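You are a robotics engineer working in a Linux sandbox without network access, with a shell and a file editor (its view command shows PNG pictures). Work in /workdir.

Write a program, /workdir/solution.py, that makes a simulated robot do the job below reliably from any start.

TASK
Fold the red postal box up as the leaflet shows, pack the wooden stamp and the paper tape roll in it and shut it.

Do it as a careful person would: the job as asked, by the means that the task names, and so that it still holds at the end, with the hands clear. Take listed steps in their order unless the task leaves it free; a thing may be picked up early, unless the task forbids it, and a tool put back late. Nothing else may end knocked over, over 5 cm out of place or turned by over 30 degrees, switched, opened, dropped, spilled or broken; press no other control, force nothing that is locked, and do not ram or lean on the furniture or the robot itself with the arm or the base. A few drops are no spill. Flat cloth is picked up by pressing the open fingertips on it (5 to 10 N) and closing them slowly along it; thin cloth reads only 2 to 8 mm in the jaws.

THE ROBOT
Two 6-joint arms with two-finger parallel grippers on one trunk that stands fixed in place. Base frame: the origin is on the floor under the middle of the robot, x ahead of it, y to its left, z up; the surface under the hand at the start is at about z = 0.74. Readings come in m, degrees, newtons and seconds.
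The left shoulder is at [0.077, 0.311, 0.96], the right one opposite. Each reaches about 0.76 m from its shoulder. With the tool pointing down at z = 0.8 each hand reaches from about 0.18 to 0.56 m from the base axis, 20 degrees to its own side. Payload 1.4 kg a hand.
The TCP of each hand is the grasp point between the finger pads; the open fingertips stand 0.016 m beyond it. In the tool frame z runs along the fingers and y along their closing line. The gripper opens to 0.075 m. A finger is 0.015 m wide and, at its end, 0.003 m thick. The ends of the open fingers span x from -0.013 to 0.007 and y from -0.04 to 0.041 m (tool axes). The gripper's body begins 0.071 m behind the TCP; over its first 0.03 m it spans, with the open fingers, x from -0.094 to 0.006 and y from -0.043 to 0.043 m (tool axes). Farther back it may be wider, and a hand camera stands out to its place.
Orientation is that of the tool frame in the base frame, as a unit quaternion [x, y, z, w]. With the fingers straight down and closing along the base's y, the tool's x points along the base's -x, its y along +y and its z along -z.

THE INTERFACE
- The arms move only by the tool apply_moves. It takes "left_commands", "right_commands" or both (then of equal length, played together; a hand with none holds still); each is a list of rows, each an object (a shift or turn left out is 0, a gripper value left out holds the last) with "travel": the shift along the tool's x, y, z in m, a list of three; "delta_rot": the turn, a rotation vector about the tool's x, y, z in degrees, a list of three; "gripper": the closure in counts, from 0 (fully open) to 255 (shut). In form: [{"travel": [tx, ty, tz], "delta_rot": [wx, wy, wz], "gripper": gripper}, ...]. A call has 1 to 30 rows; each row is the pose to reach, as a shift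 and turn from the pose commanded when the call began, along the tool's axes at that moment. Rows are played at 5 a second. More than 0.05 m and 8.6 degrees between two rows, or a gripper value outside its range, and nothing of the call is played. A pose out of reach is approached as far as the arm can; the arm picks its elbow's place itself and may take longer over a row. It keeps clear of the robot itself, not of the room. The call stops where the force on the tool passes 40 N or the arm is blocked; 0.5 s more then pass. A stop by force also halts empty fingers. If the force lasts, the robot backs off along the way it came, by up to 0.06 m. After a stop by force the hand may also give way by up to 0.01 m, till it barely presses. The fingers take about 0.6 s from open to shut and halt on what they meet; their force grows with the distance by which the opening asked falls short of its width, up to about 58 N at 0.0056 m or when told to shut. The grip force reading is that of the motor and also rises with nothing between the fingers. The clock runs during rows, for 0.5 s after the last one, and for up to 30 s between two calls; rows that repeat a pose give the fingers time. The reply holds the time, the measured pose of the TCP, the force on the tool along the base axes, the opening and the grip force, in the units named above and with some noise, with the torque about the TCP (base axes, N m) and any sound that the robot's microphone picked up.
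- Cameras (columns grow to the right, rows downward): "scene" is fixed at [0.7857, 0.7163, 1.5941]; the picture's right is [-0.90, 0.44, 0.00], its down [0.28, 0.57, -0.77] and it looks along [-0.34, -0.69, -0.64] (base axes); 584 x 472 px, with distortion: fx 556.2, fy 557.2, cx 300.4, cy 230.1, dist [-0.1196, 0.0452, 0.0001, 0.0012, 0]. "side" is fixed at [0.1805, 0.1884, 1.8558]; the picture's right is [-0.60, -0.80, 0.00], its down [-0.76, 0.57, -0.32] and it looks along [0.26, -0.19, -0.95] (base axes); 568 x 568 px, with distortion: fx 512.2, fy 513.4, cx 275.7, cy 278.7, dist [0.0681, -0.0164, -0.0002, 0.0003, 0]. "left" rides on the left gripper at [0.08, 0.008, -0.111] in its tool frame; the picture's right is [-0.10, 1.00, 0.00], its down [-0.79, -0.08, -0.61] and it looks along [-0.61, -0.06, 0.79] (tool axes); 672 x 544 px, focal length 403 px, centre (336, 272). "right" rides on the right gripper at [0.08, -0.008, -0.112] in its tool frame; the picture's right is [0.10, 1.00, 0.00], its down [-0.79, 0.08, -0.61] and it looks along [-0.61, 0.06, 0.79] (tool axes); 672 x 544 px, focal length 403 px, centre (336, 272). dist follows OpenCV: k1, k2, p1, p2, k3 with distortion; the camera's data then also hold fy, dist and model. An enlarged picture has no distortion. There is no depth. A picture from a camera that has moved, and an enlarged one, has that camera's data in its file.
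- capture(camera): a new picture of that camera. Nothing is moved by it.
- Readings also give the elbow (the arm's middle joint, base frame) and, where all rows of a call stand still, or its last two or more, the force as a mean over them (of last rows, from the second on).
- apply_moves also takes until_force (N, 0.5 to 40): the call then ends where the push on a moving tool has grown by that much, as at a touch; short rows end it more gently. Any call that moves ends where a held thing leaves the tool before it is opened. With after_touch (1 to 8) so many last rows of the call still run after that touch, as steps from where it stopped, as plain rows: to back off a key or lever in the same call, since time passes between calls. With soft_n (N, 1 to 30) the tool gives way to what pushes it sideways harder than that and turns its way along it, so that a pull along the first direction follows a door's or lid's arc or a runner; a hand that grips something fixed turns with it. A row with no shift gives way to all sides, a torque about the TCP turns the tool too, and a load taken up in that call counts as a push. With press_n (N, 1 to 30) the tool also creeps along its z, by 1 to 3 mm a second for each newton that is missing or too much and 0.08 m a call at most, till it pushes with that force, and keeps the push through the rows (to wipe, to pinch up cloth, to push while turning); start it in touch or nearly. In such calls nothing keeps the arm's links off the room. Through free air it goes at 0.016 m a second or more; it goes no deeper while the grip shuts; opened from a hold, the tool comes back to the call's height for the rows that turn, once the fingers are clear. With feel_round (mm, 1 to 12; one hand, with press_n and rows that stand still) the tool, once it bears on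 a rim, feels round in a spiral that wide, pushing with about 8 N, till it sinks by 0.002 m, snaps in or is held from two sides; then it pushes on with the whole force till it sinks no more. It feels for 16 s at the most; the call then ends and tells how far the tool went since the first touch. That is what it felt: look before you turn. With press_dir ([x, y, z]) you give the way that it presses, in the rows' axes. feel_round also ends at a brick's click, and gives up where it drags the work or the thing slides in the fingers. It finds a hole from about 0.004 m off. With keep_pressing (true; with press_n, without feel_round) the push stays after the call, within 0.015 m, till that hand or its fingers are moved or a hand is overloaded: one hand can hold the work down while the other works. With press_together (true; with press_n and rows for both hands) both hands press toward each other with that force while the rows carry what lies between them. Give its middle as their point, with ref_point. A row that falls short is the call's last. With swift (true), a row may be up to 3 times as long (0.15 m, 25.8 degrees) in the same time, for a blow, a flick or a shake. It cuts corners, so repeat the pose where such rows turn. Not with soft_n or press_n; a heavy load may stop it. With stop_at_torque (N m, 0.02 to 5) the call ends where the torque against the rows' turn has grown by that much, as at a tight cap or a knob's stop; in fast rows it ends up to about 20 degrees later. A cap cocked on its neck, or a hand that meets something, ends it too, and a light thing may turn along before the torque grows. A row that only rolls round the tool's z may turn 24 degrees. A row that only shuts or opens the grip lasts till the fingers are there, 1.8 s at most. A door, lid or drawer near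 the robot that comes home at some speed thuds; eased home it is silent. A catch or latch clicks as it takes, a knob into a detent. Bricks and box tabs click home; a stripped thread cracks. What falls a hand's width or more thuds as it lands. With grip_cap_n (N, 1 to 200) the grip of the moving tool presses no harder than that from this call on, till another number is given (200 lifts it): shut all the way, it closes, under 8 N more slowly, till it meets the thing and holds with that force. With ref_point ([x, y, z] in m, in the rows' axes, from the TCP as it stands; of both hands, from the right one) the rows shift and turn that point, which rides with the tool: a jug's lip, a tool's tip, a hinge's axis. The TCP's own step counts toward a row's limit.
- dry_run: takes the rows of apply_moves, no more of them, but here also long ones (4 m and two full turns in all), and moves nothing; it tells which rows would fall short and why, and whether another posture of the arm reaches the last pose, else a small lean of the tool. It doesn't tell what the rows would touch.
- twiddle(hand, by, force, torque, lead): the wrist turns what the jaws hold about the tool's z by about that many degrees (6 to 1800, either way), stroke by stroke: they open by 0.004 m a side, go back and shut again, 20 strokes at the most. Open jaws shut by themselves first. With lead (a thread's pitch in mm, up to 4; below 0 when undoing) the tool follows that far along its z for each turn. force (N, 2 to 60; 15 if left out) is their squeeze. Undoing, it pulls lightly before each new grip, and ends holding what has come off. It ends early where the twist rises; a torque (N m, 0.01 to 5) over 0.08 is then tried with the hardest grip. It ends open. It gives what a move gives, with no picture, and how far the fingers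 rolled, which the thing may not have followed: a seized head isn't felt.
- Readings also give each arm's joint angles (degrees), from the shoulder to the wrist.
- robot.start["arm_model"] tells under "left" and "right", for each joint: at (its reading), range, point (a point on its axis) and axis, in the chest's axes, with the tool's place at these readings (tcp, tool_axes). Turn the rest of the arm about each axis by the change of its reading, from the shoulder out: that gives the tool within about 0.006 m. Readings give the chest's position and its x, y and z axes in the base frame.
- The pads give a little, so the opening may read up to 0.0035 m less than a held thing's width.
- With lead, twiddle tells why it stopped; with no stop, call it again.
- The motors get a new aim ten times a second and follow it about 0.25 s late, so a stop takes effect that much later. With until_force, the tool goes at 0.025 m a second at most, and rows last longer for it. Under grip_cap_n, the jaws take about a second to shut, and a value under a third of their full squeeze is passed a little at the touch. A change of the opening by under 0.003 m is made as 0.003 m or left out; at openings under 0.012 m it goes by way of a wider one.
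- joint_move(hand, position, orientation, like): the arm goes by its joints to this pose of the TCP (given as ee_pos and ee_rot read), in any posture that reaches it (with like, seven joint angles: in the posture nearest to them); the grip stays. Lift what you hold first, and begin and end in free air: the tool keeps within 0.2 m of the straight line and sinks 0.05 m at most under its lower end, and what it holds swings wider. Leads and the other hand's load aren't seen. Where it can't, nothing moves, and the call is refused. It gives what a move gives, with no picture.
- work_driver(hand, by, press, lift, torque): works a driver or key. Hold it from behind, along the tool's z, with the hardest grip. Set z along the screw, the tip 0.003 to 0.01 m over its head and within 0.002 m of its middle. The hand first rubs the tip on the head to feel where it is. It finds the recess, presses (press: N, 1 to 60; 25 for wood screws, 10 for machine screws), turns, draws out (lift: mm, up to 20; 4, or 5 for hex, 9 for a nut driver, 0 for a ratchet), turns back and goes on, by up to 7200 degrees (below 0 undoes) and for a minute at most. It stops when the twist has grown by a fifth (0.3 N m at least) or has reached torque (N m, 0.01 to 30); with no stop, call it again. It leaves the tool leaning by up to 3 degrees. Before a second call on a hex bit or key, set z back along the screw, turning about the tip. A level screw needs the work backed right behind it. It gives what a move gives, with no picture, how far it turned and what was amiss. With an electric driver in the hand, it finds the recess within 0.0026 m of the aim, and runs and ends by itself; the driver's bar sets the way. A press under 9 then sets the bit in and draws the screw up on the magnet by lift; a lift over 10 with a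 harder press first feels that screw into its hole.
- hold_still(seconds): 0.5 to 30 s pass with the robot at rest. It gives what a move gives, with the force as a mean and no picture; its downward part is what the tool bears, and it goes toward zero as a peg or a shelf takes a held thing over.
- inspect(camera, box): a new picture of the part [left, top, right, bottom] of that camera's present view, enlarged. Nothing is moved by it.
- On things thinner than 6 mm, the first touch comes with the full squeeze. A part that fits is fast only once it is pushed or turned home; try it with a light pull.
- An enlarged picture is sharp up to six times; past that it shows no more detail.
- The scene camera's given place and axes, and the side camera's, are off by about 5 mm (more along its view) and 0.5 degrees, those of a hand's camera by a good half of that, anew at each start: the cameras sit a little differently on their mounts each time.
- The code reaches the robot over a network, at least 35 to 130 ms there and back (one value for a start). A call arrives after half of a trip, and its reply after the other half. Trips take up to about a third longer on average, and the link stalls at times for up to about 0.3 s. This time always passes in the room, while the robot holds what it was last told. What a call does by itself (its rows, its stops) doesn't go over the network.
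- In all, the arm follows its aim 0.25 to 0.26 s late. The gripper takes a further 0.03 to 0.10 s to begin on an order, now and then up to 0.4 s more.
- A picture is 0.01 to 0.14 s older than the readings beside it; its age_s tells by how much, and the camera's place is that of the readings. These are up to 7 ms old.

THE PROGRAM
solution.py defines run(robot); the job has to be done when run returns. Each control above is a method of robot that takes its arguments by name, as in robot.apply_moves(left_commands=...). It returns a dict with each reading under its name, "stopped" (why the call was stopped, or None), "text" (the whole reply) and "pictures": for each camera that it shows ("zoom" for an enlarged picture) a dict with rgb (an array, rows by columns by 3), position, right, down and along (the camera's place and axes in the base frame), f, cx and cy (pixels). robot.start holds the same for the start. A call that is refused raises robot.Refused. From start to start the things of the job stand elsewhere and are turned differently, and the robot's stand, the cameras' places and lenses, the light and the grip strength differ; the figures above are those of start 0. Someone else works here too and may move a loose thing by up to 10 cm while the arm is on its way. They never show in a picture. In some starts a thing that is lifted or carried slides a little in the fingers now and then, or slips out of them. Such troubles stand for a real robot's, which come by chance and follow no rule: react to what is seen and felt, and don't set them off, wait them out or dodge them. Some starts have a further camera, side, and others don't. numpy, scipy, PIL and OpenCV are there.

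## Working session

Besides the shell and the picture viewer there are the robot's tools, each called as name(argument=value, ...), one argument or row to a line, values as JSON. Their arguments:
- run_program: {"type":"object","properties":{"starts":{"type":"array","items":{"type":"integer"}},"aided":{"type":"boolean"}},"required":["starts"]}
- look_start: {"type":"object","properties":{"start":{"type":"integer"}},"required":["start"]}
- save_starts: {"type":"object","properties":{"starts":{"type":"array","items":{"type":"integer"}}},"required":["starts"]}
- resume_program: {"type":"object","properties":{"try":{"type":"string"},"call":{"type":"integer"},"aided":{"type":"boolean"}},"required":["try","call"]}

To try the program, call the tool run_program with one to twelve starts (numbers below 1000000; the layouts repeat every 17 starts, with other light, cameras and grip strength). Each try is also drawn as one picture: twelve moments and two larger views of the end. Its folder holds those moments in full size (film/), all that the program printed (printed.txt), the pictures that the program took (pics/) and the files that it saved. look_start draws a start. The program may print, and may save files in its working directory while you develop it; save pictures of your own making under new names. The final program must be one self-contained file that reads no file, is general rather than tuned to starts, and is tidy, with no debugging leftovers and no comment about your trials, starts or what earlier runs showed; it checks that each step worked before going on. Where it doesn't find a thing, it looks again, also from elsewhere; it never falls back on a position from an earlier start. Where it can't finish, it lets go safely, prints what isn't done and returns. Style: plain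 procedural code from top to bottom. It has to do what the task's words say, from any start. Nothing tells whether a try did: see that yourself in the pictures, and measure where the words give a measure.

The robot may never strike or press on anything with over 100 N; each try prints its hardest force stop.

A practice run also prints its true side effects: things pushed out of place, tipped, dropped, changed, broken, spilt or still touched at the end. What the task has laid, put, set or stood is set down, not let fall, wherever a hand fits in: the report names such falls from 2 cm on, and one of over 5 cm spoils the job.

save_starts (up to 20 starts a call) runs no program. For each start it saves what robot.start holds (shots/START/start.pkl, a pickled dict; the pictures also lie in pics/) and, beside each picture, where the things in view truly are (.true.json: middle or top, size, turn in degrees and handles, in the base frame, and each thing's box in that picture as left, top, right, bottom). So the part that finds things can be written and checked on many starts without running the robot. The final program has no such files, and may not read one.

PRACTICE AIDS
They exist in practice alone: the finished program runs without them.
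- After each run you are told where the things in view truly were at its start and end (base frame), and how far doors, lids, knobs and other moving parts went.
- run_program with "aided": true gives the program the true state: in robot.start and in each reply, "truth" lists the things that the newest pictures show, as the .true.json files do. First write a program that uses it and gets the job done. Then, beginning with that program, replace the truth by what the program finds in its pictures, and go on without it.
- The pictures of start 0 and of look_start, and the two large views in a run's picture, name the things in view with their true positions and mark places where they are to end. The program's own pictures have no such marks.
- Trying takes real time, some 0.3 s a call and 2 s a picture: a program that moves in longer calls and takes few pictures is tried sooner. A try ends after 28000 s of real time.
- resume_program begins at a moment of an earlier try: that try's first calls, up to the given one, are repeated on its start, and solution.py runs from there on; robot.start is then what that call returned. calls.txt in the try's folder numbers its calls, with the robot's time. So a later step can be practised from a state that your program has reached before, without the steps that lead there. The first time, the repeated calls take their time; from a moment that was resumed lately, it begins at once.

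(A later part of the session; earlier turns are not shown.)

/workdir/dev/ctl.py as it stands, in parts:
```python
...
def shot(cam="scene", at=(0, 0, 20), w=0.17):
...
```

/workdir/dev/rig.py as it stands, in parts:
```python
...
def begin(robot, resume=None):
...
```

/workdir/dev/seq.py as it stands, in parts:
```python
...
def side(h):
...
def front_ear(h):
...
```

```bash
cd /workdir; cat dev/kin.py dev/rig.py dev/ctl.py
```

```text
import numpy as np
from scipy.spatial.transform import Rotation

HANDS = ("left", "right")
JOINTS = [0, 1, 3, 4, 5, 6]
ARM = {}


def unit(v):
    v = np.asarray(v, float)
    return v / np.linalg.norm(v)


def rot(vec):
    x, y, z = vec
    a = (x * x + y * y + z * z) ** 0.5
    if a < 1e-12:
        return np.eye(3)
    k = np.array([[0, -z, y], [z, 0, -x], [-y, x, 0]]) / a
    return np.eye(3) + np.sin(a) * k + (1 - np.cos(a)) * (k @ k)


def turn(axis, degrees):
    return rot(unit(axis) * np.radians(degrees))


def rotvec(R):
    w = np.array([R[2, 1] - R[1, 2], R[0, 2] - R[2, 0], R[1, 0] - R[0, 1]]) / 2
    s, c = np.linalg.norm(w), (np.trace(R) - 1) / 2
    if s < 1e-4:
        return w if c > 0 else Rotation.from_matrix(R).as_rotvec()
    return w * np.arctan2(s, c) / s


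def pose(p=(0, 0, 0), R=None):
    T = np.eye(4)
    T[:3, 3] = p
    if R is not None:
        T[:3, :3] = R
    return T


def inv(T):
    return pose(-T[:3, :3].T @ T[:3, 3], T[:3, :3].T)


def apply(T, pts):
    return np.asarray(pts, float) @ T[:3, :3].T + T[:3, 3]


def load_arms(start):
    chest = np.round(start["chest position"], 3)
    for h in HANDS:
        m = start["arm_model"][h]
        axes = Rotation.from_matrix(np.array(m["tool_axes"]).T).as_matrix()
        ARM[h] = dict(at=np.radians(m["at"])[JOINTS], range=np.radians(m["range"])[JOINTS],
                      point=np.array(m["point"])[JOINTS] + chest,
                      axis=np.array([unit(m["axis"][j]) for j in JOINTS]),
                      tool=pose(np.array(m["tcp"]) + chest, axes))


def forward(h, q):
    """Tool pose, joint points and joint axes at joint angles q."""
    arm = ARM[h]
    R, p = np.eye(3), np.zeros(3)
    points, axes = np.empty((6, 3)), np.empty((6, 3))
    for j in range(6):
        points[j], axes[j] = R @ arm["point"][j] + p, R @ arm["axis"][j]
        R = R @ rot(arm["axis"][j] * (q[j] - arm["at"][j]))
        p = points[j] - R @ arm["point"][j]
    return pose(p, R) @ arm["tool"], points, axes


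def jacobian(T, points, axes):
    return np.vstack([np.cross(axes, T[:3, 3] - points).T, axes.T])


def inverse(h, T, q, steps=30, shift=0):
    """Joint angles for tool pose T, found from q, and by how much (m) they miss it."""
    q = np.array(q, float)
    lo, hi = ARM[h]["range"].T + shift
    w = np.array([1, 1, 1, 0.2, 0.2, 0.2])
    for _ in range(steps):
        F, points, axes = forward(h, q)
        e = np.r_[T[:3, 3] - F[:3, 3], rotvec(T[:3, :3] @ F[:3, :3].T)] * w
        if np.linalg.norm(e) < 1e-5:
            break
        J = jacobian(F, points, axes) * w[:, None]
        dq = np.linalg.solve(J.T @ J + 1e-5 * np.eye(6), J.T @ e)
        q = np.clip(q + dq * min(1, 0.5 / (np.abs(dq).max() + 1e-9)), lo, hi)
    return q, np.linalg.norm(e)


def read_pose(r, h):
    return pose(r[h + "_ee_pos"], Rotation.from_quat(r[h + "_ee_rot"]).as_matrix())


def read_joints(r, h):
    return np.radians(r[h + "_joint angles"])[JOINTS]


def frame(z, x):
    """Orientation with its z along z and its x as near to x as it can be."""
    z = unit(z)
    x = unit(np.asarray(x, float) - z * np.dot(x, z))
    return np.column_stack([x, np.cross(z, x), z])


def blend(A, B, t):
    return pose(A[:3, 3] + t * (B[:3, 3] - A[:3, 3]), rot(t * rotvec(B[:3, :3] @ A[:3, :3].T)) @ A[:3, :3])
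import pickle, copy, os, glob
import numpy; numpy.set_printoptions(suppress=True)
import numpy as np
from kin import *

S = {}
LOG = []
_f = []

def log(*a):
    if not _f: _f.append(open('log.txt', 'a'))
    s = ' '.join(np.array2string(x, precision=4, suppress_small=True, max_line_width=200) if isinstance(x, np.ndarray) else (f'{x:.4g}' if isinstance(x, float) else str(x)) for x in a)
    _f[0].write(f"[{S.get('n',0)}] " + s + '\n'); _f[0].flush()

def short(n): return ''.join(w[0] for w in n.replace('red postal box', '').split()) or 'box'

def truth(r=None):
    r = r or S['r']
    return {t['name'].replace('red postal box ', ''): t for t in r.get('truth', [])}

def tline(r=None):
    th = truth(r)
    out = []
    for n, t in th.items():
        if 'now' in t:
            if abs(t['now']) > 0.5: out.append(f"{n.replace('left ','L').replace('right ','R').replace(' ','')}={t['now']:.0f}")
        elif n == 'red postal box': out.append(f"box={t['centre']},{t['yaw']+90:.0f},t{t['tilt']}")
    return ' '.join(out)

def begin(robot, resume=None):
    S['robot'] = robot
    if resume:
        d = glob.glob(f'/workdir/runs/{resume[0]:03d}_*')[0]
        st = pickle.load(open(f'{d}/st/{resume[1]}.pkl', 'rb'))
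        S.update(st['S']); ARM.update(st['ARM'])
        S['r'] = robot.start
        os.makedirs('st', exist_ok=True)
        return
    r = robot.start
    load_arms(r)
    S.update(r=r, n=0, cmd={h: read_pose(r, h) for h in HANDS}, grip={h: 0 for h in HANDS}, start={k: v for k, v in r.items()})
    os.makedirs('st', exist_ok=True)
    snap()

def snap():
    d = {k: v for k, v in S.items() if k not in ('robot', 'start')}
    d['r'] = {k: v for k, v in S['r'].items() if k != 'pictures'}
    pickle.dump(dict(S=d, ARM=ARM), open(f"st/{S['n']}.pkl", 'wb'))

def call(name, **kw):
    S['n'] += 1
    r = getattr(S['robot'], name)(**kw)
    if 'left_ee_pos' in r: S['r'] = r
    else: S['r'] = dict(S['r'], truth=r.get('truth', []))
    if r.get('stopped'): log('STOPPED', r['stopped'][:90])
    for k in r:
        if not (k.startswith(('left_', 'right_', 'chest')) or 'joints allow' in k or 'times;' in k or k.startswith(('stops so far', 'stopped')) or k in ('text', 'clock', 'truth', 'pictures', 'taken')): log('KEY', k[:40], str(r[k])[:110])
    snap()
    return r

def picture(cam, box=None):
    r = call('inspect', camera=cam, box=[int(b) for b in box]) if box is not None else call('capture', camera=cam)
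    return r['pictures']['zoom' if box is not None else cam]

def meas(h): return read_pose(S['r'], h)

def play(paths, grips=None, **kw):
    """paths: hand -> list of absolute commanded poses, one per row."""
    n = max(len(p) for p in paths.values())
    for a in range(0, n, 30):
        args = {}
        last = {}
        for h, p in paths.items():
            C = S['cmd'][h]
            rows = []
            for i in range(a, min(n, a + 30)):
                T = p[min(i, len(p) - 1)]
                D = inv(C) @ T
                row = dict(travel=[float(x) for x in D[:3, 3]], delta_rot=[float(x) for x in np.degrees(rotvec(D[:3, :3]))])
                if grips and h in grips:
                    g = grips[h]
                    row['gripper'] = int(g[min(i, len(g) - 1)] if np.ndim(g) else g)
                    S['grip'][h] = row['gripper']
                rows.append(row)
            last[h] = T
            args[h + '_commands'] = rows
        S['cmd'].update(last)
        r = call('apply_moves', **args, **kw)
        if r.get('stopped'):
            for h in paths: S['cmd'][h] = meas(h)
            snap()
            return r
    return r

def steps_between(A, B, step, ang):
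    return int(max(1, np.ceil(np.linalg.norm(B[:3, 3] - A[:3, 3]) / step - 1e-6), np.ceil(np.degrees(np.linalg.norm(rotvec(B[:3, :3] @ A[:3, :3].T))) / ang - 1e-6)))

def go(left=None, right=None, grips=None, step=0.03, ang=8, hold=0, **kw):
    """Each of left/right: a pose or list of waypoints (equal length)."""
    tg = {h: (list(t) if isinstance(t, (list, tuple)) else [t]) for h, t in (('left', left), ('right', right)) if t is not None}
    paths = {h: [] for h in tg}
    prev = {h: S['cmd'][h] for h in tg}
    for k in range(max(len(t) for t in tg.values())):
        nxt = {h: t[min(k, len(t) - 1)] for h, t in tg.items()}
        n = max(steps_between(prev[h], nxt[h], step, ang) for h in tg)
        for h in tg: paths[h] += [blend(prev[h], nxt[h], (i + 1) / n) for i in range(n)]
        prev = nxt
    for h in tg: paths[h] += [paths[h][-1]] * hold
    return play(paths, grips, **kw)

def err(h):
    M, C = meas(h), S['cmd'][h]
    return np.r_[(M[:3, 3] - C[:3, 3]) * 1000, np.degrees(rotvec(M[:3, :3] @ C[:3, :3].T))].round(1)


def jgo(grips=None, hold=0, seeds={}, **tg):
    """Joint-space move to poses."""
    qs = {}
    for h, T in tg.items():
        q0, _ = inverse(h, S['cmd'][h], read_joints(S['r'], h))
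        q1, e = (T, 0) if np.ndim(T) == 1 else inverse(h, T, seeds.get(h, np.radians([20, 40, 90, 30, 90, 0])), 60)
        if e > 1e-3: log('UNREACHABLE', h, e, np.degrees(q1))
        qs[h] = q0, q1
    n = 1
    while True:
        paths = {h: [forward(h, a + (b - a) * i / n)[0] for i in range(n + 1)] for h, (a, b) in qs.items()}
        if all(steps_between(A, B, 0.04, 8) == 1 for p in paths.values() for A, B in zip(p, p[1:])): break
        n += 1
    return play({h: p[1:] + [p[-1]] * hold for h, p in paths.items()}, grips)


class Abort(Exception): pass

def ang(n):
    t = truth().get(n)
    return t['now'] if t else float('nan')

def need(c, what=''):
    if not c:
        log('ABORT', what); raise Abort(what)
from rig import *
from model import *
from scipy.optimize import least_squares

TABLE = 0.74
TIP = np.array([0.0, 0.0, 0.016])
SIGN = {"left": 1, "right": -1}
MASSES = ((1.5, 1), (1.0, 2), (0.45, 3), (0.4, 4), (0.6, 5))
CAL_SIGMA = np.r_[[0.04] * 6, [0.004] * 3, [0.012] * 3, 0, 0.002, 0.004, 0.012, 0.012, 0, [0.005] * 3]


def gravity(h, q):
    F, p, a = forward(h, q)
    centres = [(p[1] + p[2]) / 2, (p[2] + p[3]) / 2, p[4], p[5], p[5] + 0.05 * F[:3, 2]]
    tau = np.zeros(6)
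    for (m, last), c in zip(MASSES, centres):
        d = c - p[:last + 1]
        tau[:last + 1] += 9.81 * m * (d[:, 0] * a[:last + 1, 1] - d[:, 1] * a[:last + 1, 0])
    return tau


def twist(x, about=np.zeros(3)):
    R = rot(x[3:6])
    return pose(about - R @ about + x[:3], R)


def true_pose(h, q, cal=None, tau=None):
    cal = S["cal"][h] if cal is None else cal
    tau = gravity(h, q) if tau is None else tau
    return twist(cal[6:12], ARM[h]["point"][0]) @ forward(h, q + cal[:6] + cal[12:18] * tau)[0]


def joints(h):
    return inverse(h, meas(h), read_joints(S["r"], h), 3)[0]


def hand(h):
    """Best guess of where the tool truly is."""
    return S["fix"][h] @ true_pose(h, joints(h))


def solve(h, T, q):
    """Joint readings at which the tool truly has pose T, and the miss."""
    cal = S["cal"][h]
    N = inv(twist(cal[6:12], ARM[h]["point"][0])) @ inv(S["fix"][h]) @ T
    for _ in range(2):
        shift = cal[:6] + cal[12:18] * gravity(h, q)
        q, miss = inverse(h, N, q + shift, 40, shift)
        q = q - shift
    return q, miss


def mount(h, cal=None):
    cal = S["cal"][h] if cal is None else cal
    return twist(np.r_[0, 0, 0, cal[18:21]], TIP) @ S["mount"][h]


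def fingertips(rgb):
    v = cv2.GaussianBlur(rgb[..., 0].astype(np.float32), (0, 0), 0.5)
    out = []
    for x0, x1 in ((190, 290), (400, 490)):
        sub = v[170:290, x0:x1]
        lo, hi = np.percentile(sub[-25:], 8), np.percentile(sub[:20], 50)
        n, lab, st, _ = cv2.connectedComponentsWithStats((sub < lo + 0.35 * (hi - lo)).astype(np.uint8))
        if n < 2 or hi - lo < 45:
            return None
        k = 1 + np.argmax(st[1:, 4])
        top = st[k, 1]
        cx = int(round(np.nonzero(lab[:top + 6] == k)[1].mean()))
        if not (5 <= top < 100 and 10 <= cx < x1 - x0 - 11):
            return None
        patch = sub[top - 4:top + 8, cx - 10:cx + 11]
        bg, fg = np.median(patch[:2]), np.percentile(patch, 5)
        cover = np.clip((bg - patch) / (bg - fg + 1e-6), 0, 1)
        cover[cover < 0.15] = 0
        y = np.interp(15, np.cumsum(cover.sum(1)), np.arange(12) + 0.5)
        w = cover * np.clip(y + 2 - np.arange(12), 0, 1)[:, None]
        out.append([x0 + cx - 10 + w.sum(0) @ np.arange(21) / (w.sum() + 1e-9), 170 + top - 4 + y])
    return np.array(out)


def mount_from_tips(pic, given, tips):
    marks = np.array([[0.0047, -0.0398, 0.0155], [0.0047, 0.0398, 0.0155]])
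    sigma = np.repeat([0.004, 0.005], 3)
    def res(x):
        return np.r_[(project(pic, apply(inv(twist(x * sigma, given[:3, 3]) @ given), marks)) - tips).ravel() / 0.3, x]
    return twist(least_squares(res, np.zeros(6)).x * sigma, given[:3, 3]) @ given


STIFFNESS = np.array([80.0, 80.0, 80.0, 10.0, 11.0, 10.0])


def yield_to(h, q, force, at=TIP):
    """By how much the soft joints give way when the point `at` of the tool pushes with this force."""
    F, points, axes = forward(h, q)
    return np.cross(axes, apply(F, at) - points) @ force / STIFFNESS


def drive(paths, grips=None, lead=1.0, push={}, at={}, **kw):
    """Play joint paths (hand -> list of joint readings), leading each joint by its friction."""
    rows = {}
    for h, qs in paths.items():
        last, way = S["aim"][h] if h in push else joints(h), S["way"][h]
        lo, hi = ARM[h]["range"].T
        out = []
        force = np.asarray(push.get(h, np.zeros(3)), float) @ S["box"][:3, :3].T
        for i, q in enumerate(qs):
            f = force[min(i, len(force) - 1)] if force.ndim == 2 else force
            d = q - last
            moved = np.abs(d) > 0.0012
            way = np.where(moved, np.sign(d), way)
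            last = np.where(moved, q, last)
            out.append(forward(h, np.clip(q + lead * way * S["friction"][h] + yield_to(h, q, f, at.get(h, TIP)), lo + 0.01, hi - 0.01))[0])
        S["way"][h], S["aim"][h] = way, qs[-1]
        rows[h] = out
    n = max(len(p) for p in rows.values())
    fine, fgrips = {h: [] for h in rows}, {h: [] for h in (grips or {})}
    prev = {h: S["cmd"][h] for h in rows}
    for i in range(n):
        nxt = {h: p[min(i, len(p) - 1)] for h, p in rows.items()}
        k = max(steps_between(prev[h], nxt[h], 0.048, 8.4) for h in rows)
        for h in rows:
            fine[h] += [blend(prev[h], nxt[h], (j + 1) / k) for j in range(k)]
        for h, g in (grips or {}).items():
            fgrips[h] += [g[min(i, len(g) - 1)] if np.ndim(g) else g] * k
        prev = nxt
    return play(fine, fgrips, **kw)


def goal(h):
    return S["fix"][h] @ true_pose(h, S["aim"][h])


def move(left=None, right=None, grips=None, step=0.02, ang=6, hold=0, **kw):
    """Straight lines through true poses."""
    tg = {h: (list(t) if isinstance(t, (list, tuple)) else [t]) for h, t in (("left", left), ("right", right)) if t is not None}
    prev = {h: goal(h) for h in tg}
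    paths = {h: [] for h in tg}
    q = {h: S["aim"][h] for h in tg}
    worst = 0
    for k in range(max(len(t) for t in tg.values())):
        nxt = {h: t[min(k, len(t) - 1)] for h, t in tg.items()}
        n = max(steps_between(prev[h], nxt[h], step, ang) for h in tg)
        for h in tg:
            for i in range(n):
                q[h], miss = solve(h, blend(prev[h], nxt[h], (i + 1) / n), q[h])
                worst = max(worst, miss)
                paths[h].append(q[h])
        prev = nxt
    if worst > 0.001: log("MISS", worst, {h: np.degrees(v).round() for h, v in q.items()})
    return drive({h: p + [p[-1]] * hold for h, p in paths.items()}, grips, **kw)


SEED = np.radians([20, 40, 90, 30, 90, 0])


def swing(grips=None, hold=0, lead=1.0, **tg):
    """Joint-space move to true poses or joint readings."""
    ends = {}
    for h, T in tg.items():
        q, miss = (T, 0) if np.ndim(T) == 1 else solve(h, T, SEED)
        if miss > 0.001: log("MISS", h, miss, np.degrees(q).round())
        ends[h] = S["aim"][h], q
    n = max(max(steps_between(forward(h, a)[0], forward(h, b)[0], 0.035, 7), int(np.abs(b - a).max() / 0.12) + 1) for h, (a, b) in ends.items())
    return drive({h: [a + (b - a) * (i + 1) / n for i in range(n)] + [b] * hold for h, (a, b) in ends.items()}, grips, lead)


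def tool(tip, z, x):
    R = frame(z, x)
    return pose(np.asarray(tip, float) - R @ TIP, R)


def tip_of(T):
    return apply(T, TIP)


def in_box(T):
    return S["box"] @ T


def setup():
    r = S["r"]
    S.update(cal={h: np.zeros(21) for h in HANDS}, fix={h: np.eye(4) for h in HANDS}, way={h: np.zeros(6) for h in HANDS},
             aim={h: joints(h) for h in HANDS}, friction={h: np.radians([0.2, 0.85, 0.5, 0.5, 0.6, 0.5]) for h in HANDS},
             mount={h: inv(meas(h)) @ camera_pose(r["pictures"][h]) for h in HANDS})


def park_pose(h):
    return tool([0.27, 0.40 * SIGN[h], 0.93], [0, 0, -1], [-1, 0, 0])


def survey_poses(h):
    """Postures from which the hand's camera sees the blank, as unlike each other as the work will ask for."""
    s = SIGN[h]
    out = []
    for (u, v), lean, side, roll, dist in (((0.03, 0.0), 10, 0, 0, 0.15), ((-0.04, 0.03), 10, 0, 70, 0.11), ((-0.03, 0.05), 40, 0, 60, 0.12), ((0.06, 0.02), 40, 0, 0, 0.12),
                                           ((0.10, 0.03), 25, 20, -60, 0.12), ((0.0, 0.03), 40, -25, -60, 0.12), ((-0.08, 0.03), 5, 15, -60, 0.11), ((0.0, 0.07), 15, -25, 0, 0.10)):
        spot = apply(S["box"], [u, s * v, 0])
        out_dir = unit((spot - ARM[h]["point"][0]) * [1, 1, 0])
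        across = np.cross([0, 0, 1], out_dir)
        for more in (0, 10, 20, 30):
            R = turn(out_dir, s * side) @ turn(across, -(lean + more)) @ frame([0, 0, -1], -out_dir) @ turn([0, 0, 1], s * roll)
            T = pose(spot - R @ unit([-0.25, 0, 1]) * dist - R @ [0.04, 0, 0], R)
            T[2, 3] = max(T[2, 3], TABLE + 0.085)
            q, miss = solve(h, T, SEED)
            lo, hi = ARM[h]["range"].T
            if miss < 1e-4 and np.all((q > lo + 0.1) & (q < hi - 0.1)) and q[2] > 0.4:
                out.append(q)
                break
    return out


def calibrate(obs):
    """Fit both arms' errors and the blank's place to the blank as the hands' cameras saw it."""
    B0 = S["box"]
    def unpack(x):
        return {h: x[3 + 21 * i:24 + 21 * i] * CAL_SIGMA for i, h in enumerate(HANDS)}, B0 @ twist(np.r_[x[:2] * 0.01, 0, 0, 0, x[2] * 0.03])
    taus = [gravity(h, q) for h, q, _ in obs]
    def errors(x):
        cal, B = unpack(x)
        out = []
        for (h, q, seen), tau in zip(obs, taus):
            F = true_pose(h, q, cal[h], tau)
            G = B @ inv(seen) @ inv(mount(h, cal[h]))
            out.append(np.r_[(tip_of(F) - tip_of(G)) / 0.0007, rotvec(F[:3, :3] @ G[:3, :3].T) / 0.004])
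        return np.array(out)
    fit = least_squares(lambda x: np.r_[errors(x).ravel(), x], np.zeros(45), loss="soft_l1", f_scale=2, max_nfev=25)
    S["cal"], S["box"] = unpack(fit.x)
    return errors(fit.x) * np.repeat([0.7, 0.23], 3)


def survey():
    obs = []
    swing(left=park_pose("left"), right=park_pose("right"))
    for h in HANDS:
        tips, lags, mine = [], [], []
        for q in survey_poses(h):
            before = joints(h)
            swing(**{h: q}, hold=2, lead=0)
            pic = picture(h)
            now = joints(h)
            lags.append(np.where(np.abs(q - before) > 0.05, (q - now) * np.sign(q - before), np.nan))
            guess = inv(hand(h) @ mount(h)) @ S["box"]
            seen, n, res, pts = fit_flat(pic, guess)
            cv2.imwrite(f"sv{S['n']}.png", draw(pic, seen, pts=pts))
            if n > 120 and res < 0.6:
                obs.append((h, now, seen))
                S["fix"][h] = S["box"] @ inv(seen) @ inv(mount(h)) @ inv(true_pose(h, now))
            else: log('bad fit', h, n, res)
            t = fingertips(pic["rgb"])
            if t is not None:
                tips.append(t)
        S["fix"][h] = np.eye(4)
        S["mount"][h] = mount_from_tips(pic, S["mount"][h], np.median(tips, 0))
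        log(h, "friction", np.degrees(S["friction"][h]).round(2), np.degrees(np.nanstd(lags, 0)).round(2), "mount", S["mount"][h][:3, 3], len(tips))
        swing(**{h: park_pose(h)})
    e = calibrate(obs)
    S["obs"] = obs
    log("cal rms", e.std(0).round(2), "max", np.abs(e).max(0).round(2), len(obs), "box", S["box"][:3, 3], np.degrees(rotvec(S["box"][:3, :3]))[2])
    for h in HANDS: log(h, np.degrees(S["cal"][h][:6]).round(1), (S["cal"][h][6:9] * 1000).round(1), np.degrees(S["cal"][h][9:]).round(2))
    snap()


def true_box():
    t = truth()["red postal box"]
    return pose([*t["centre"][:2], TABLE], turn([0, 0, 1], t["yaw"] + 90))


def where(h):
    T = inv(S["box"]) @ hand(h)
    G = inv(S["box"]) @ goal(h)
    return f"{h[0]} tip {(tip_of(T) * 1000).round(1)} lag {((tip_of(T) - tip_of(G)) * 1000).round(1)} F {(np.array(S['r'][h + '_contact_force']) @ S['box'][:3, :3]).round(1)} op {S['r'][h + '_opening']}"


def B(tip_mm, z, x):
    return in_box(tool(np.array(tip_mm, float) / 1000, z, x))


def shot(cam="scene", at=(0, 0, 20), w=0.17):
    if "fixed" not in S:
        S["fixed"] = {c: {k: v for k, v in p.items() if k != "rgb"} for c, p in pickle.load(open(f"/workdir/shots/{S.get('startno', 0)}/start.pkl", "rb"))["pictures"].items()}
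    pic = S["fixed"][cam]
    C = apply(inv(camera_pose(pic)) @ S["box"], np.array(at) / 1000)
    px = project(pic, C)
    r = min(w * pic["f"] / C[2], 200)
    W, H = (584, 472) if cam == "scene" else (568, 568)
    px = np.clip(px, [r + 1, r + 1], [W - r - 1, H - r - 1])
    return picture(cam, [px[0] - r, px[1] - r, px[0] + r, px[1] + r])


def settle(h, tol=0.001, tries=3):
    for _ in range(tries):
        if np.linalg.norm(tip_of(hand(h)) - tip_of(goal(h))) < tol:
            break
        drive({h: [S["aim"][h]] * 2})


def counts(opening_mm):
    return int(round(255 * (1 - opening_mm / 75)))


def pad(p, z, x, facing, opening):
    """Pose that puts the end of the pad which faces this way at p (mm, box frame)."""
    T = B(p, z, x)
    s = np.sign(T[:3, 1] @ S["box"][:3, :3] @ np.array(facing, float))
    T[:3, 3] += s * opening / 2000 * T[:3, 1]
    return T


def lean(deg, toward):
    """Tool direction: down, with the fingertips leading toward this level direction."""
    a = np.radians(deg)
    return np.r_[np.sin(a) * unit(toward[:2]), -np.cos(a)]
```

```bash
cd /workdir; cat dev/model.py dev/seq.py dev/off.py chk.py e8.py last.sh
```

```text
import cv2
import numpy as np
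from kin import *

HALF = 0.0014


def blank():
    """Panels of the blank, lying flat: name -> parent, hinge point, hinge axis, outline (mm; x to the lid, y to the left)."""
    def both(half):
        return half + [(x, -y) for x, y in half[::-1]]
    panels = {
        "base": (None, (0, 0), (0, 1), both([(-69.2, 81.6), (69.2, 81.6)])),
        "front": ("base", (-69.2, 0), (0, 1), both([(-117.1, 82.4), (-75, 82.4), (-69.2, 81.2)])),
        "top": ("front", (-117.1, 0), (0, 1), both([(-123.8, 78.1), (-117.1, 78.3)])),
        "inner": ("top", (-123.8, 0), (0, 1), both([(-168.4, 26.5), (-171.2, 29), (-171.2, 60), (-168.4, 62.5), (-168.4, 75.3), (-123.8, 78.1)])),
        "back": ("base", (69.2, 0), (0, -1), both([(69.2, 81), (117.1, 81)])),
        "lid": ("back", (117.1, 0), (0, -1), both([(117.1, 77.2), (243.8, 77.2)])),
        "flap": ("lid", (243.8, 0), (0, -1), both([(243.8, 71.6), (283.2, 60)])),
    }
    for h, s in (("left", 1), ("right", -1)):
        def own(pts):
            return [(x, s * y) for x, y in pts[::s]]
        panels[h + " side"] = ("base", (0, s * 81.6), (s, 0), own([(-66, 128.4), (66, 128.4), (66, 81.6), (-66, 81.6)]))
        panels[h + " front ear"] = (h + " side", (-65.7, 0), (0, 1), own([(-124.5, 116.4), (-105, 126.6), (-66, 126.6), (-66, 84), (-124.5, 84)]))
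        panels[h + " back ear"] = (h + " side", (65.7, 0), (0, -1), own([(66, 126.6), (101, 126.6), (120.5, 116.4), (120.5, 84), (66, 84)]))
        panels[h + " wing"] = ("lid", (0, s * 76.8), (s, 0), own([(122.8, 76.8), (124.4, 84), (129.5, 92), (138, 100), (150, 107.7), (166, 116), (222, 116), (236.8, 76.8)]))
    return {n: (p, np.array([*o, 0]) / 1000 + [0, 0, HALF], np.array([*a, 0.0]), np.array(pts) / 1000) for n, (p, o, a, pts) in panels.items()}


PANELS = blank()
NAMES = list(PANELS)
SLOTS = [np.array([(-64.5, a), (-59.8, a), (-59.8, b), (-64.5, b)]) / 1000 for a, b in ((26.6, 63), (-63, -26.6))]


def panel_poses(angles):
    """Where each panel's flat place has gone, in the box's frame, with the creases at these angles (degrees)."""
    poses = {}
    for n, (parent, origin, axis, _) in PANELS.items():
        R = turn(axis, angles.get(n, 0.0))
        poses[n] = poses[parent] @ pose(origin - R @ origin, R) if parent else np.eye(4)
    return poses


def inside(poly, pts):
    a, b = poly, np.roll(poly, -1, 0)
    x, y = pts[:, :1], pts[:, 1:2]
    dy = np.where(b[:, 1] == a[:, 1], 1e-12, b[:, 1] - a[:, 1])
    return (((a[:, 1] > y) != (b[:, 1] > y)) & (x < a[:, 0] + (y - a[:, 1]) * (b[:, 0] - a[:, 0]) / dy)).sum(1) % 2 == 1


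def rim_samples(spacing=0.003):
    """Points along the cut edges of the blank: panel number, flat place, outward normal."""
    rows = []
    for i, n in enumerate(NAMES):
        for poly in [PANELS[n][3]] + (SLOTS if n == "base" else []):
            for a, b in zip(poly, np.roll(poly, -1, 0)):
                k = max(1, int(np.linalg.norm(b - a) / spacing))
                d = unit(b - a)
                rows += [(i, *(a + (b - a) * (j + 0.5) / k), -d[1], d[0]) for j in range(k)]
    rows = np.array(rows)
    beyond = rows[:, 1:3] + 0.0007 * rows[:, 3:5]
    joined = np.any([inside(PANELS[n][3], beyond) for n in NAMES], 0) & ~np.any([inside(s, beyond) for s in SLOTS], 0)
    return rows, joined


RIM, JOINED = rim_samples()


def camera_pose(pic):
    return pose(pic["position"], Rotation.from_matrix(np.column_stack([pic["right"], pic["down"], pic["along"]])).as_matrix())


def project(pic, pts):
    """Pixels of points given in the camera's frame."""
    z = np.maximum(pts[..., 2], 1e-3)
    x, y = pts[..., 0] / z, pts[..., 1] / z
    if "dist" in pic:
        k1, k2, p1, p2, k3 = pic["dist"]
        r2 = np.minimum(x * x + y * y, 1.0)
        g = 1 + r2 * (k1 + r2 * (k2 + r2 * k3))
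        x, y = x * g + 2 * p1 * x * y + p2 * (r2 + 2 * x * x), y * g + p1 * (r2 + 2 * y * y) + 2 * p2 * x * y
    return np.stack([pic["f"] * x + pic["cx"] - 0.5, pic.get("fy", pic["f"]) * y + pic["cy"] - 0.5], -1)


def sample(img, px):
    return cv2.remap(img, px[..., 0].astype(np.float32), px[..., 1].astype(np.float32), cv2.INTER_LINEAR, borderMode=cv2.BORDER_REPLICATE)


def redness(rgb):
    """About 1 on the red card, 0 elsewhere; and a mask of the dark grey robot."""
    f = cv2.GaussianBlur(rgb.astype(np.float32), (0, 0), 0.6)
    r, g, b = f[..., 0], f[..., 1], f[..., 2]
    red = np.clip(((r - g) - (g - b)) / (r + 25), -0.2, 0.7)
    grey = ((r - g) < 0.25 * r + 3) & (f.max(2) < 110) & ((r - b) < 25)
    grey = cv2.dilate(cv2.morphologyEx(grey.astype(np.uint8), cv2.MORPH_OPEN, np.ones((9, 9))), np.ones((5, 5)))
    return red, grey


def fit_flat(pic, box_in_cam, reaches=(40, 24, 12, 6, 4, 4), sigma=(0.02, 0.1)):
    red, grey = redness(pic["rgb"])
    rim = RIM[~JOINED]
    P = np.c_[rim[:, 1:3], np.full(len(rim), 2 * HALF)]
    N = np.c_[rim[:, 3:5], np.zeros(len(rim))]
    T, T0 = box_in_cam.copy(), box_in_cam
    H, W = red.shape
    for reach in reaches:
        C = apply(T, P)
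        px = project(pic, C)
        tang = project(pic, apply(T, P + 1e-4 * np.cross([0, 0, 1], N))) - px
        out = project(pic, apply(T, P + 1e-4 * N)) - px
        n = np.c_[tang[:, 1], -tang[:, 0]]
        n *= (np.sign((n * out).sum(1)) / (np.linalg.norm(n, axis=1) + 1e-12))[:, None]
        s = np.arange(-reach - 3, reach + 3.01, 0.5)
        line = px[:, None] + s[None, :, None] * n[:, None]
        v = sample(red, line)
        bad = (sample(grey.astype(np.float32), line) > 0) | (line[..., 0] < 1) | (line[..., 1] < 1) | (line[..., 0] > W - 2) | (line[..., 1] > H - 2)
        d = np.zeros_like(v)
        d[:, 3:-3] = v[:, :-6] - v[:, 6:]
        d[cv2.dilate(bad.astype(np.uint8), np.ones((1, 9))) > 0] = 0
        k = np.argmax(d * np.exp(-0.5 * (s / reach) ** 2), 1).clip(1, len(s) - 2)
        i = np.arange(len(k))
        a, b, c = d[i, k - 1], d[i, k], d[i, k + 1]
        off = s[k] + 0.25 * np.clip((a - c) / np.minimum(a - 2 * b + c, -1e-6), -1, 1)
        ok = (b > 0.18) & (C[:, 2] > 0.03) & ~bad[:, len(s) // 2]
        target = px + off[:, None] * n
        if ok.sum() < 8:
            return T, 0, 9, target[ok]
        for _ in range(4):
            C = apply(T, P[ok])
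            p0 = project(pic, C)
            res = ((target[ok] - p0) * n[ok]).sum(1)
            mid = np.array([0, 0, 0.15])
            J = np.stack([((project(pic, C + 1e-5 * (e if j < 3 else np.cross(e, C - mid))) - p0) * n[ok]).sum(1) / 1e-5
                          for j, e in enumerate(np.r_[np.eye(3), np.eye(3)])], 1)
            w = 1 / (1 + (res / (reach / 5)) ** 2) / (reach / 3) ** 2
            D = T @ inv(T0)
            prior = np.diag(np.repeat(1 / np.array(sigma) ** 2, 3))
            x = np.r_[apply(D, mid) - mid, rotvec(D[:3, :3])]
            dx = np.linalg.solve(J.T @ (J * w[:, None]) + prior, J.T @ (w * res) - prior @ x)
            R = rot(dx[3:])
            T = pose(mid - R @ mid + dx[:3], R) @ T
    return T, int(ok.sum()), float(np.median(np.abs(res))), target[ok]


def draw(pic, T, angles={}, pts=None, img=None, col=(0, 255, 255)):
    im = np.ascontiguousarray(pic["rgb"][..., ::-1]) if img is None else img
    poses = panel_poses(angles)
    for n in NAMES:
        for poly in [PANELS[n][3]] + (SLOTS if n == "base" else []):
            for a, b in zip(poly, np.roll(poly, -1, 0)):
                C = apply(T @ poses[n], [[*a, 2 * HALF], [*b, 2 * HALF]])
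                if C[:, 2].min() > 0.02:
                    p = (project(pic, C) * 8).round().astype(int)
                    cv2.line(im, tuple(map(int, p[0])), tuple(map(int, p[1])), col, 1, cv2.LINE_AA, 3)
    if pts is not None:
        for p in pts: cv2.circle(im, tuple(int(x) for x in (p * 8).round()), 10, (255, 0, 0), -1, cv2.LINE_AA, 3)
    return im
from ctl import *

OTHER = {"left": "right", "right": "left"}
BACK = [-1, 0, 0]


def tag(name, **angles):
    S["tag"] = name
    S.setdefault("angles", {}).update({k.replace("_", " "): v for k, v in angles.items()})


def heading(deg):
    return np.array([np.cos(np.radians(deg)), np.sin(np.radians(deg)), 0])


def ramp(force, start=(0, 0, 0), n=4, wait=0):
    return [np.array(start, float) + (np.array(force, float) - start) * max(0, i + 1 - wait) / n for i in range(n + wait)]


def raised(T, mm):
    return pose([0, 0, mm / 1000]) @ T


def press(h, T, force=22):
    move(**{h: [raised(T, 8), T]}, step=0.012, hold=1)
    move(**{h: T}, push={h: ramp([0, 0, -force], n=3)}, hold=3)


def unpress(h, up=70):
    T = goal(h)
    move(**{h: T}, hold=1, push={h: [0, 0, 0]})
    move(**{h: [raised(T, 10), raised(T, up)]})


def side(h):
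    o, s = OTHER[h], SIGN[h]
    u, op = 0, 42
    inward = [0, -s, 0]
    tag(h + " side hold")
    H = B((u - 5, -s * 18, 2), lean(23, [0, s]), BACK)
    def P(v, z, t):
        return pad((u, s * v, z), lean(t, inward), BACK, inward, op)
    swing(**{o: raised(H, 75), h: P(140, 70, 7)}, grips={o: 255, h: counts(op)})
    move(**{o: raised(H, 8), h: P(137, 6, 7)}, hold=1)
    move(**{o: H, h: P(136, 0, 7)}, hold=4, push={o: ramp([0, 0, -22]), h: ramp([0, 0, -6])})
    tag(h + " side lift")
    move(**{o: H, h: P(128, 0, 7)}, step=0.002, hold=4, push={o: ramp([0, s * 7, -22], [0, 0, -22], wait=4), h: ramp([0, -s * 15, -6], [0, 0, -6], wait=4)})
    log(where(o), where(h))
    move(**{h: [P(81.6 + 46.8 * np.cos(a), 46.8 * np.sin(a), 7) for a in np.radians(np.arange(2, 37, 2))]}, push={h: [0, -s * 15, 0]}, hold=1)
    log(tline(), where(h))
    move(**{o: H, h: [goal(h), goal(h), P(135, 28, 15), P(142, 4, 30), P(126, 2, 30)]}, step=0.01, push={o: [0, 0, -22], h: ramp([0, 0, 0], [0, -s * 15, 0], 2)}, hold=1)
    log(tline(), where(h))
    need(ang(h + " side") > 6)
    tag(h + " side fold")
    def arc(a):
        t = np.interp(a, [60, 100, 140], [30, 25, 27])
        r, deep = np.interp(a, [60, 90], [46.8, 32]), np.interp(a, [10, 60, 90], [7, 12, 0])
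        c, tt = np.radians(a), np.radians(t)
        return P(81.6 + r * np.cos(c) + 1.4 * np.sin(c) - deep * np.sin(tt), 1.4 + r * np.sin(c) - 1.4 * np.cos(c) - deep * np.cos(tt), t)
    def force(a):
        c, along, across = np.radians(a), np.interp(a, [10, 30, 60], [5, 4, 0]), np.interp(a, [10, 40, 90], [3, 4, 5])
        return [0, -s * (along * np.cos(c) + across * np.sin(c)), across * np.cos(c) - along * np.sin(c)]
    angles = np.arange(10, 151, 5)
    move(**{h: [arc(a) for a in angles]}, push={h: [force(a) for a in angles]}, step=0.03, ang=8)
    call("hold_still", seconds=4)
    log(tline(), where(h))
    move(**{h: [arc(a) for a in range(140, 59, -15)] + [P(120, 75, 20)]}, step=0.03, ang=8)
    tag(h + " side off", **{h + "_side": 78})
    unpress(o)
    log(tline())


def front_ear(h):
    o, s = OTHER[h], SIGN[h]
    tag(h + " front ear")
    H = B((35, -s * 25, 2), lean(20, [0, s]), BACK)
    az = -s * 50
    R = frame(lean(15, heading(az)), -heading(az))
    edge = np.array([(x, k * y, z - 16) for x, y, z in ((6.5, 2.2, 16), (-6, 2.2, 16), (6.5, 4.8, 0), (-20, 4.8, 0)) for k in (1, -1)])
    def at(a, back=0):
        c = np.radians(a)
        along, normal = np.array([-np.cos(c), -s * np.sin(c), 0]), np.array([np.sin(c), -s * np.cos(c), 0])
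        pts = edge @ R.T
        k = np.argmax(pts @ normal)
        reach = (pts @ normal).max()
        p = np.array([-65.7, s * 85, 32]) + along * (36 - 0.5 * (pts @ along).max()) - normal * (1.4 + reach + back)
        return B(p, R[:, 2], R[:, 0])
    swing(**{o: raised(H, 75), h: raised(at(0, 18), 45)}, grips={o: 255, h: 255})
    move(**{o: raised(H, 8), h: at(0, 18)}, hold=1)
    move(**{o: H}, hold=4, push={o: ramp([0, 0, -18])})
    move(**{h: [at(a) for a in range(0, 156, 8)]}, hold=5)
    log(tline(), where(h))
    move(**{h: [at(a) for a in range(140, 49, -15)] + [raised(at(50), 45)]})
    tag(h + " front ear off", **{h + "_front_ear": 78})
    unpress(o)
    log(tline())
"""Offline kinematic check of the sequence: reach, joint limits, clearances, drawings."""
import json, glob, pickle, sys
import rig, ctl
from ctl import *
from scipy.spatial import cKDTree, ConvexHull

def prism(prof, y0, y1):
    return np.array([(x, y, z) for (x, z), a, b in zip(prof, y0, y1) for y in (a, b)], float)

def cyl(a, b, r):
    a, b = np.array(a, float), np.array(b, float)
    d = unit(b - a); e = unit(np.cross(d, [0.3, 0.5, 0.81])); f = np.cross(d, e)
    return np.array([p + r * (np.cos(t) * e + np.sin(t) * f) for p in (a, b) for t in np.arange(10) * np.pi / 5])

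def cuboid(lo, hi):
    return np.array([(x, y, z) for x in (lo[0], hi[0]) for y in (lo[1], hi[1]) for z in (lo[2], hi[2])], float)

def surface(V, d):
    H = ConvexHull(V); out = []
    for s in H.simplices:
        a, b, c = V[s]; n = int(max(np.linalg.norm(b - a), np.linalg.norm(c - a), np.linalg.norm(c - b)) / d) + 1
        out += [a + (b - a) * i / n + (c - a) * j / n for i in range(n + 1) for j in range(n + 1 - i)]
    out = np.array(out); _, k = np.unique((out / d * 1.5).round(), axis=0, return_index=True)
    return np.vstack([out[k], V])

FINGER = [prism([(6.5, 16), (-6, 16), (-30, -10), (6.5, -10)], [0] * 4, [2.2, 2.2, 6.5, 6.5]),
          prism([(6.5, -10), (-30, -10), (-46, -28), (6.5, -28)], [0] * 4, [6.5, 6.5, 15, 15]),
          prism([(6.5, -28), (-46, -28), (-94, -53), (-94, -62), (6.5, -62)], [0] * 5, [15, 15, 27, 27, 27])]
BODY = [cuboid((-94, -43, -86), (6, 43, -62)), cyl((-44, 0, -86), (-44, 0, -166), 29), cuboid((-15, -6, -124), (90, 6, -112)), cuboid((76, -20, -135), (108, 20, -104))]
FS, BS = np.vstack([surface(V, 4) for V in FINGER]), np.vstack([surface(V, 7) for V in BODY])

def hand_parts(T, grip):
    o = 37.5 * (1 - grip / 255)
    return [apply(T, (V * [1, s, 1] + [0, s * o, 0]) / 1000) for V in FINGER for s in (1, -1)] + [apply(T, V / 1000) for V in BODY]

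def hand_points(T, grip):
    o = 37.5 * (1 - grip / 255)
    return apply(T, np.vstack([FS + [0, o, 0], FS * [1, -1, 1] - [0, o, 0]]) / 1000), apply(T, BS / 1000)

def links(h, q):
    F, p, a = forward(h, q)
    s = np.sign((p[4] - p[3]) @ a[4])
    return [(p[1], p[2], 0.04), (p[2], p[3], 0.037), (p[3], p[4] + s * a[4] * 0.01, 0.036), (p[4] - s * a[4] * 0.06, p[4] + s * a[4] * 0.04, 0.034)]

def link_spheres(h, q):
    return np.array([[*(a + (b - a) * t), r] for a, b, r in links(h, q) for t in np.linspace(0, 1, int(np.linalg.norm(b - a) / 0.015) + 2)])

def gap(qs, grips):
    P = {h: np.vstack(hand_points(forward(h, qs[h])[0], grips[h]))[::2] for h in HANDS}
    L = {h: link_spheres(h, qs[h]) for h in HANDS}
    t = {h: cKDTree(P[h]) for h in HANDS}
    d = t['left'].query(P['right'][::2])[0].min()
    for h, o in (HANDS, HANDS[::-1]): d = min(d, (t[h].query(L[o][:, :3])[0] - L[o][:, 3]).min())
    a, b = L['left'], L['right']
    return min(d, (np.linalg.norm(a[:, None, :3] - b[None, :, :3], axis=2) - a[:, None, 3] - b[None, :, 3]).min())

def bench_gap(P, r=0):
    lo, hi = np.array([-0.16, -0.42, 0.79]), np.array([0.16, 0.42, 0.85])
    d = np.maximum(lo - P, P - hi)
    return (np.where(d.max(1) > 0, np.linalg.norm(np.maximum(d, 0), axis=1), d.max(1)) - r).min()

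def panel_gaps(P, angles):
    out = {}
    for n, T in panel_poses(angles).items():
        L = apply(inv(S['box'] @ T), P); poly = PANELS[n][3]
        lo, hi = np.r_[poly.min(0), 0], np.r_[poly.max(0), 2 * HALF]
        L = L[(np.maximum(lo - L, L - hi).max(1) < 0.02)]
        if not len(L): continue
        a, b = poly, np.roll(poly, -1, 0)
        t = np.clip(((L[:, None, :2] - a) * (b - a)).sum(2) / ((b - a) ** 2).sum(1), 0, 1)
        e = np.linalg.norm(L[:, None, :2] - a - t[..., None] * (b - a), axis=2).min(1)
        ins = inside(poly, L[:, :2])
        dz = np.abs(L[:, 2] - HALF) - HALF
        d = np.where(ins, dz, np.hypot(e, np.maximum(dz, 0)))
        up, dn = ins & (L[:, 2] > HALF) & (L[:, 2] < 0.006), ins & (L[:, 2] < HALF) & (L[:, 2] > -0.003)
        out[n] = d.min()
    return out

REC = []

def offline_drive(paths, grips=None, lead=1.0, push={}, at={}, **kw):
    n = max(len(p) for p in paths.values())
    for i in range(n):
        for h, p in paths.items():
            q = S['aim'][h] = p[min(i, len(p) - 1)]
            f = np.asarray(push.get(h, np.zeros(3)), float) @ S['box'][:3, :3].T
            f = f[min(i, len(f) - 1)] if f.ndim == 2 else f
            S['sent'][h] = q + yield_to(h, q, f, at.get(h, TIP))
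        for h, g in (grips or {}).items(): S['grip'][h] = int(g[min(i, len(g) - 1)] if np.ndim(g) else g)
        REC.append(dict(tag=S.get('tag'), call=S['n'], q=dict(S['aim']), sent=dict(S['sent']), grip=dict(S['grip']), box=S['box'].copy(), angles=dict(S.get('angles', {})), last=i == n - 1))
    S['n'] += 1
    return {}

def start(n, box=None):
    st = pickle.load(open(f'/workdir/shots/{n}/start.pkl', 'rb')); load_arms(st)
    th = {}
    for f in glob.glob(f'/workdir/shots/{n}/pics/*.true.json'):
        for t in json.load(open(f))['things']: th[t['name']] = t
    S.clear(); REC.clear()
    S.update(r=dict(st, truth=list(th.values())), n=0, grip={h: 0 for h in HANDS}, offline=True, misses=[], angles={}, aim={h: SEED for h in HANDS})
    setup(); S['box'] = true_box() if box is None else pose([box[0], box[1], TABLE], turn([0, 0, 1], box[2]))
    S['aim'] = {h: solve(h, park_pose(h), SEED)[0] for h in HANDS}; S['sent'] = dict(S['aim'])

def patch(*mods):
    for m in (ctl, rig) + mods:
        m.drive = offline_drive
        m.log = lambda *a: S['misses'].append((S.get('tag'), a[2] if isinstance(a[1], str) else a[1])) if a and a[0] == 'MISS' else None
        m.hand = ctl.goal; m.joints = lambda h: S['aim'][h]
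        m.call = m.shot = m.picture = lambda *a, **k: {}
        m.need = lambda *a: None; m.where = lambda h: ''; m.snap = lambda: None

def report(panels=False, every=2):
    tags = {}
    for k, r in enumerate(REC):
        if k % every and not r['last']: continue
        t = tags.setdefault(r['tag'], dict(arm=9, sent=9, bench=9, table=9, lim=(99, ''), rows=0, pan={}))
        t['rows'] += every
        t['arm'] = min(t['arm'], gap(r['q'], r['grip'])); t['sent'] = min(t['sent'], gap(r['sent'], r['grip']))
        for h in HANDS:
            lo, hi = ARM[h]['range'].T
            for q in (r['q'][h], r['sent'][h]):
                m = np.degrees(np.minimum(q - lo, hi - q)) - [0, 0, 15, 0, 0, 0]
                t['lim'] = min(t['lim'], (m.min(), f'{h[0]}{m.argmin() + 1}'))
                f, b = hand_points(forward(h, q)[0], r['grip'][h]); L = link_spheres(h, q)
                t['bench'] = min(t['bench'], bench_gap(np.vstack([f, b])), bench_gap(L[6:, :3], L[6:, 3]))
            f, b = hand_points(forward(h, r['q'][h])[0], r['grip'][h]); L = link_spheres(h, r['q'][h])
            t['table'] = min(t['table'], b[:, 2].min() - TABLE, (L[:, 2] - L[:, 3]).min() - TABLE)
            if panels:
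                S['box'] = r['box']
                for n, d in panel_gaps(np.vstack([f, b]), r['angles']).items():
                    key = h[0] + ':' + n; t['pan'][key] = min(t['pan'].get(key, 9), d)
    for tag, t in tags.items():
        t['miss'] = max([m for g, m in S['misses'] if g == tag], default=0)
    return tags

def line(t):
    return f"miss {t['miss']*1000:3.0f} lim {t['lim'][0]:3.0f}{t['lim'][1]} arm {t['arm']*1000:3.0f}/{t['sent']*1000:3.0f} bench {t['bench']*1000:3.0f} table {t['table']*1000:3.0f} " + ' '.join(f'{k}={v*1000:.0f}' for k, v in t['pan'].items() if v < 0.005)

def render(r, az, el, size=400, span=0.5, centre=(20, 0, 70)):
    d = np.array([np.cos(np.radians(el)) * np.cos(np.radians(az)), np.cos(np.radians(el)) * np.sin(np.radians(az)), np.sin(np.radians(el))])
    rt = np.array([-np.sin(np.radians(az)), np.cos(np.radians(az)), 0]); up = np.cross(d, rt)
    M = np.array([rt, -up, d]) @ r['box'][:3, :3].T; c = apply(r['box'], np.array(centre) / 1000)
    im = np.full((size, size, 3), 235, np.uint8); zb = np.full((size, size), -9.0)
    solids = [(cuboid((0, -0.42, 0.79), (0.16, 0.42, 0.85)), (90, 90, 90))]
    for n, T in panel_poses(r['angles']).items():
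        solids.append((apply(r['box'] @ T, [(*p, z) for p in PANELS[n][3] for z in (0, 2 * HALF)]), (70, 70, 230)))
    for h, col in (('left', (200, 150, 90)), ('right', (100, 190, 100))):
        solids += [(V, col) for V in hand_parts(forward(h, r['q'][h])[0], r['grip'][h])] + [(cyl(a, b, rad), col) for a, b, rad in links(h, r['q'][h])]
    Y, X = np.mgrid[:size, :size]
    for V, col in solids:
        C = (V - c) @ M.T; H = ConvexHull(C)
        for s, e in zip(H.simplices, H.equations):
            if e[2] < 1e-3: continue
            p = C[s, :2] / span * size + size / 2
            x0, y0 = np.clip(p.min(0).astype(int), 0, size); x1, y1 = np.clip(p.max(0).astype(int) + 2, 0, size)
            if x1 <= x0 or y1 <= y0: continue
            m = np.zeros((y1 - y0, x1 - x0), np.uint8); cv2.fillConvexPoly(m, ((p - [x0, y0]) * 8).astype(np.int32), 1, 8, 3)
            z = np.clip(-(e[0] * (X[y0:y1, x0:x1] - size / 2) * span / size + e[1] * (Y[y0:y1, x0:x1] - size / 2) * span / size + e[3]) / e[2], C[s, 2].min(), C[s, 2].max())
            m = (m > 0) & (z > zb[y0:y1, x0:x1]); zb[y0:y1, x0:x1][m] = z[m]
            im[y0:y1, x0:x1][m] = np.array(col) * (0.55 + 0.45 * (e[:3] @ unit([0.4, -0.6, 0.7])))
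    cv2.putText(im, f"{r['tag']} {r['call']}", (3, 14), 0, 0.45, (0, 0, 0), 1)
    return im

def sheet(recs, views, cols, **kw):
    ims = [render(r, *v, **kw) for r in recs for v in views]
    ims += [ims[0] * 0] * (-len(ims) % cols)
    cv2.imwrite('/workdir/pics/a.png', np.vstack([np.hstack(ims[i:i + cols]) for i in range(0, len(ims), cols)]))
import sys; sys.path.insert(0,'dev')
import off, seq
from off import *
patch(seq)
def run(n,f,box=None,panels=False):
    start(n,box); f(); return report(panels)
def table(f,ns=range(17)):
    for n in ns:
        t=run(n,f); worst={k:min(v[k] for v in t.values()) for k in ('arm','sent','bench','table','lim')}; worst['miss']=max(v['miss'] for v in t.values()); worst['pan']={}
        print(n,S['box'][:2,3].round(2),line(worst),[k for k,v in t.items() if v['miss'] or v['lim'][0]<2 or v['sent']<0.01 or v['bench']<0.008])
from chk import *
def f():
    seq.side('right'); seq.side('left'); seq.front_ear('right'); seq.front_ear('left')
for k,t in run(0,f,panels=True).items(): print(k,t['rows'],line(t))
#!/bin/bash
# last.sh cols width [pattern]
d=$(ls -d /workdir/runs/* | tail -1); echo $d; cat $d/log.txt
python3 /workdir/sheet.py /workdir/pics/a.png ${1:-3} ${2:-450} $(ls $d/pics/*${3:-zoom}.png)
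```

```bash
cd /workdir; cat > solution.py <<'E'
import sys; sys.path.insert(0,'/workdir/dev')
from seq import *
def run(robot):
    begin(robot,(9,36))
    S['friction']={h: np.radians([0.2, 0.85, 0.5, 0.5, 0.6, 0.5]) for h in HANDS}
    try:
        side('right'); side('left'); shot()
        front_ear('right'); shot(); front_ear('left'); shot()
    except Abort:
        shot()
E
```

```text
(no output)
```

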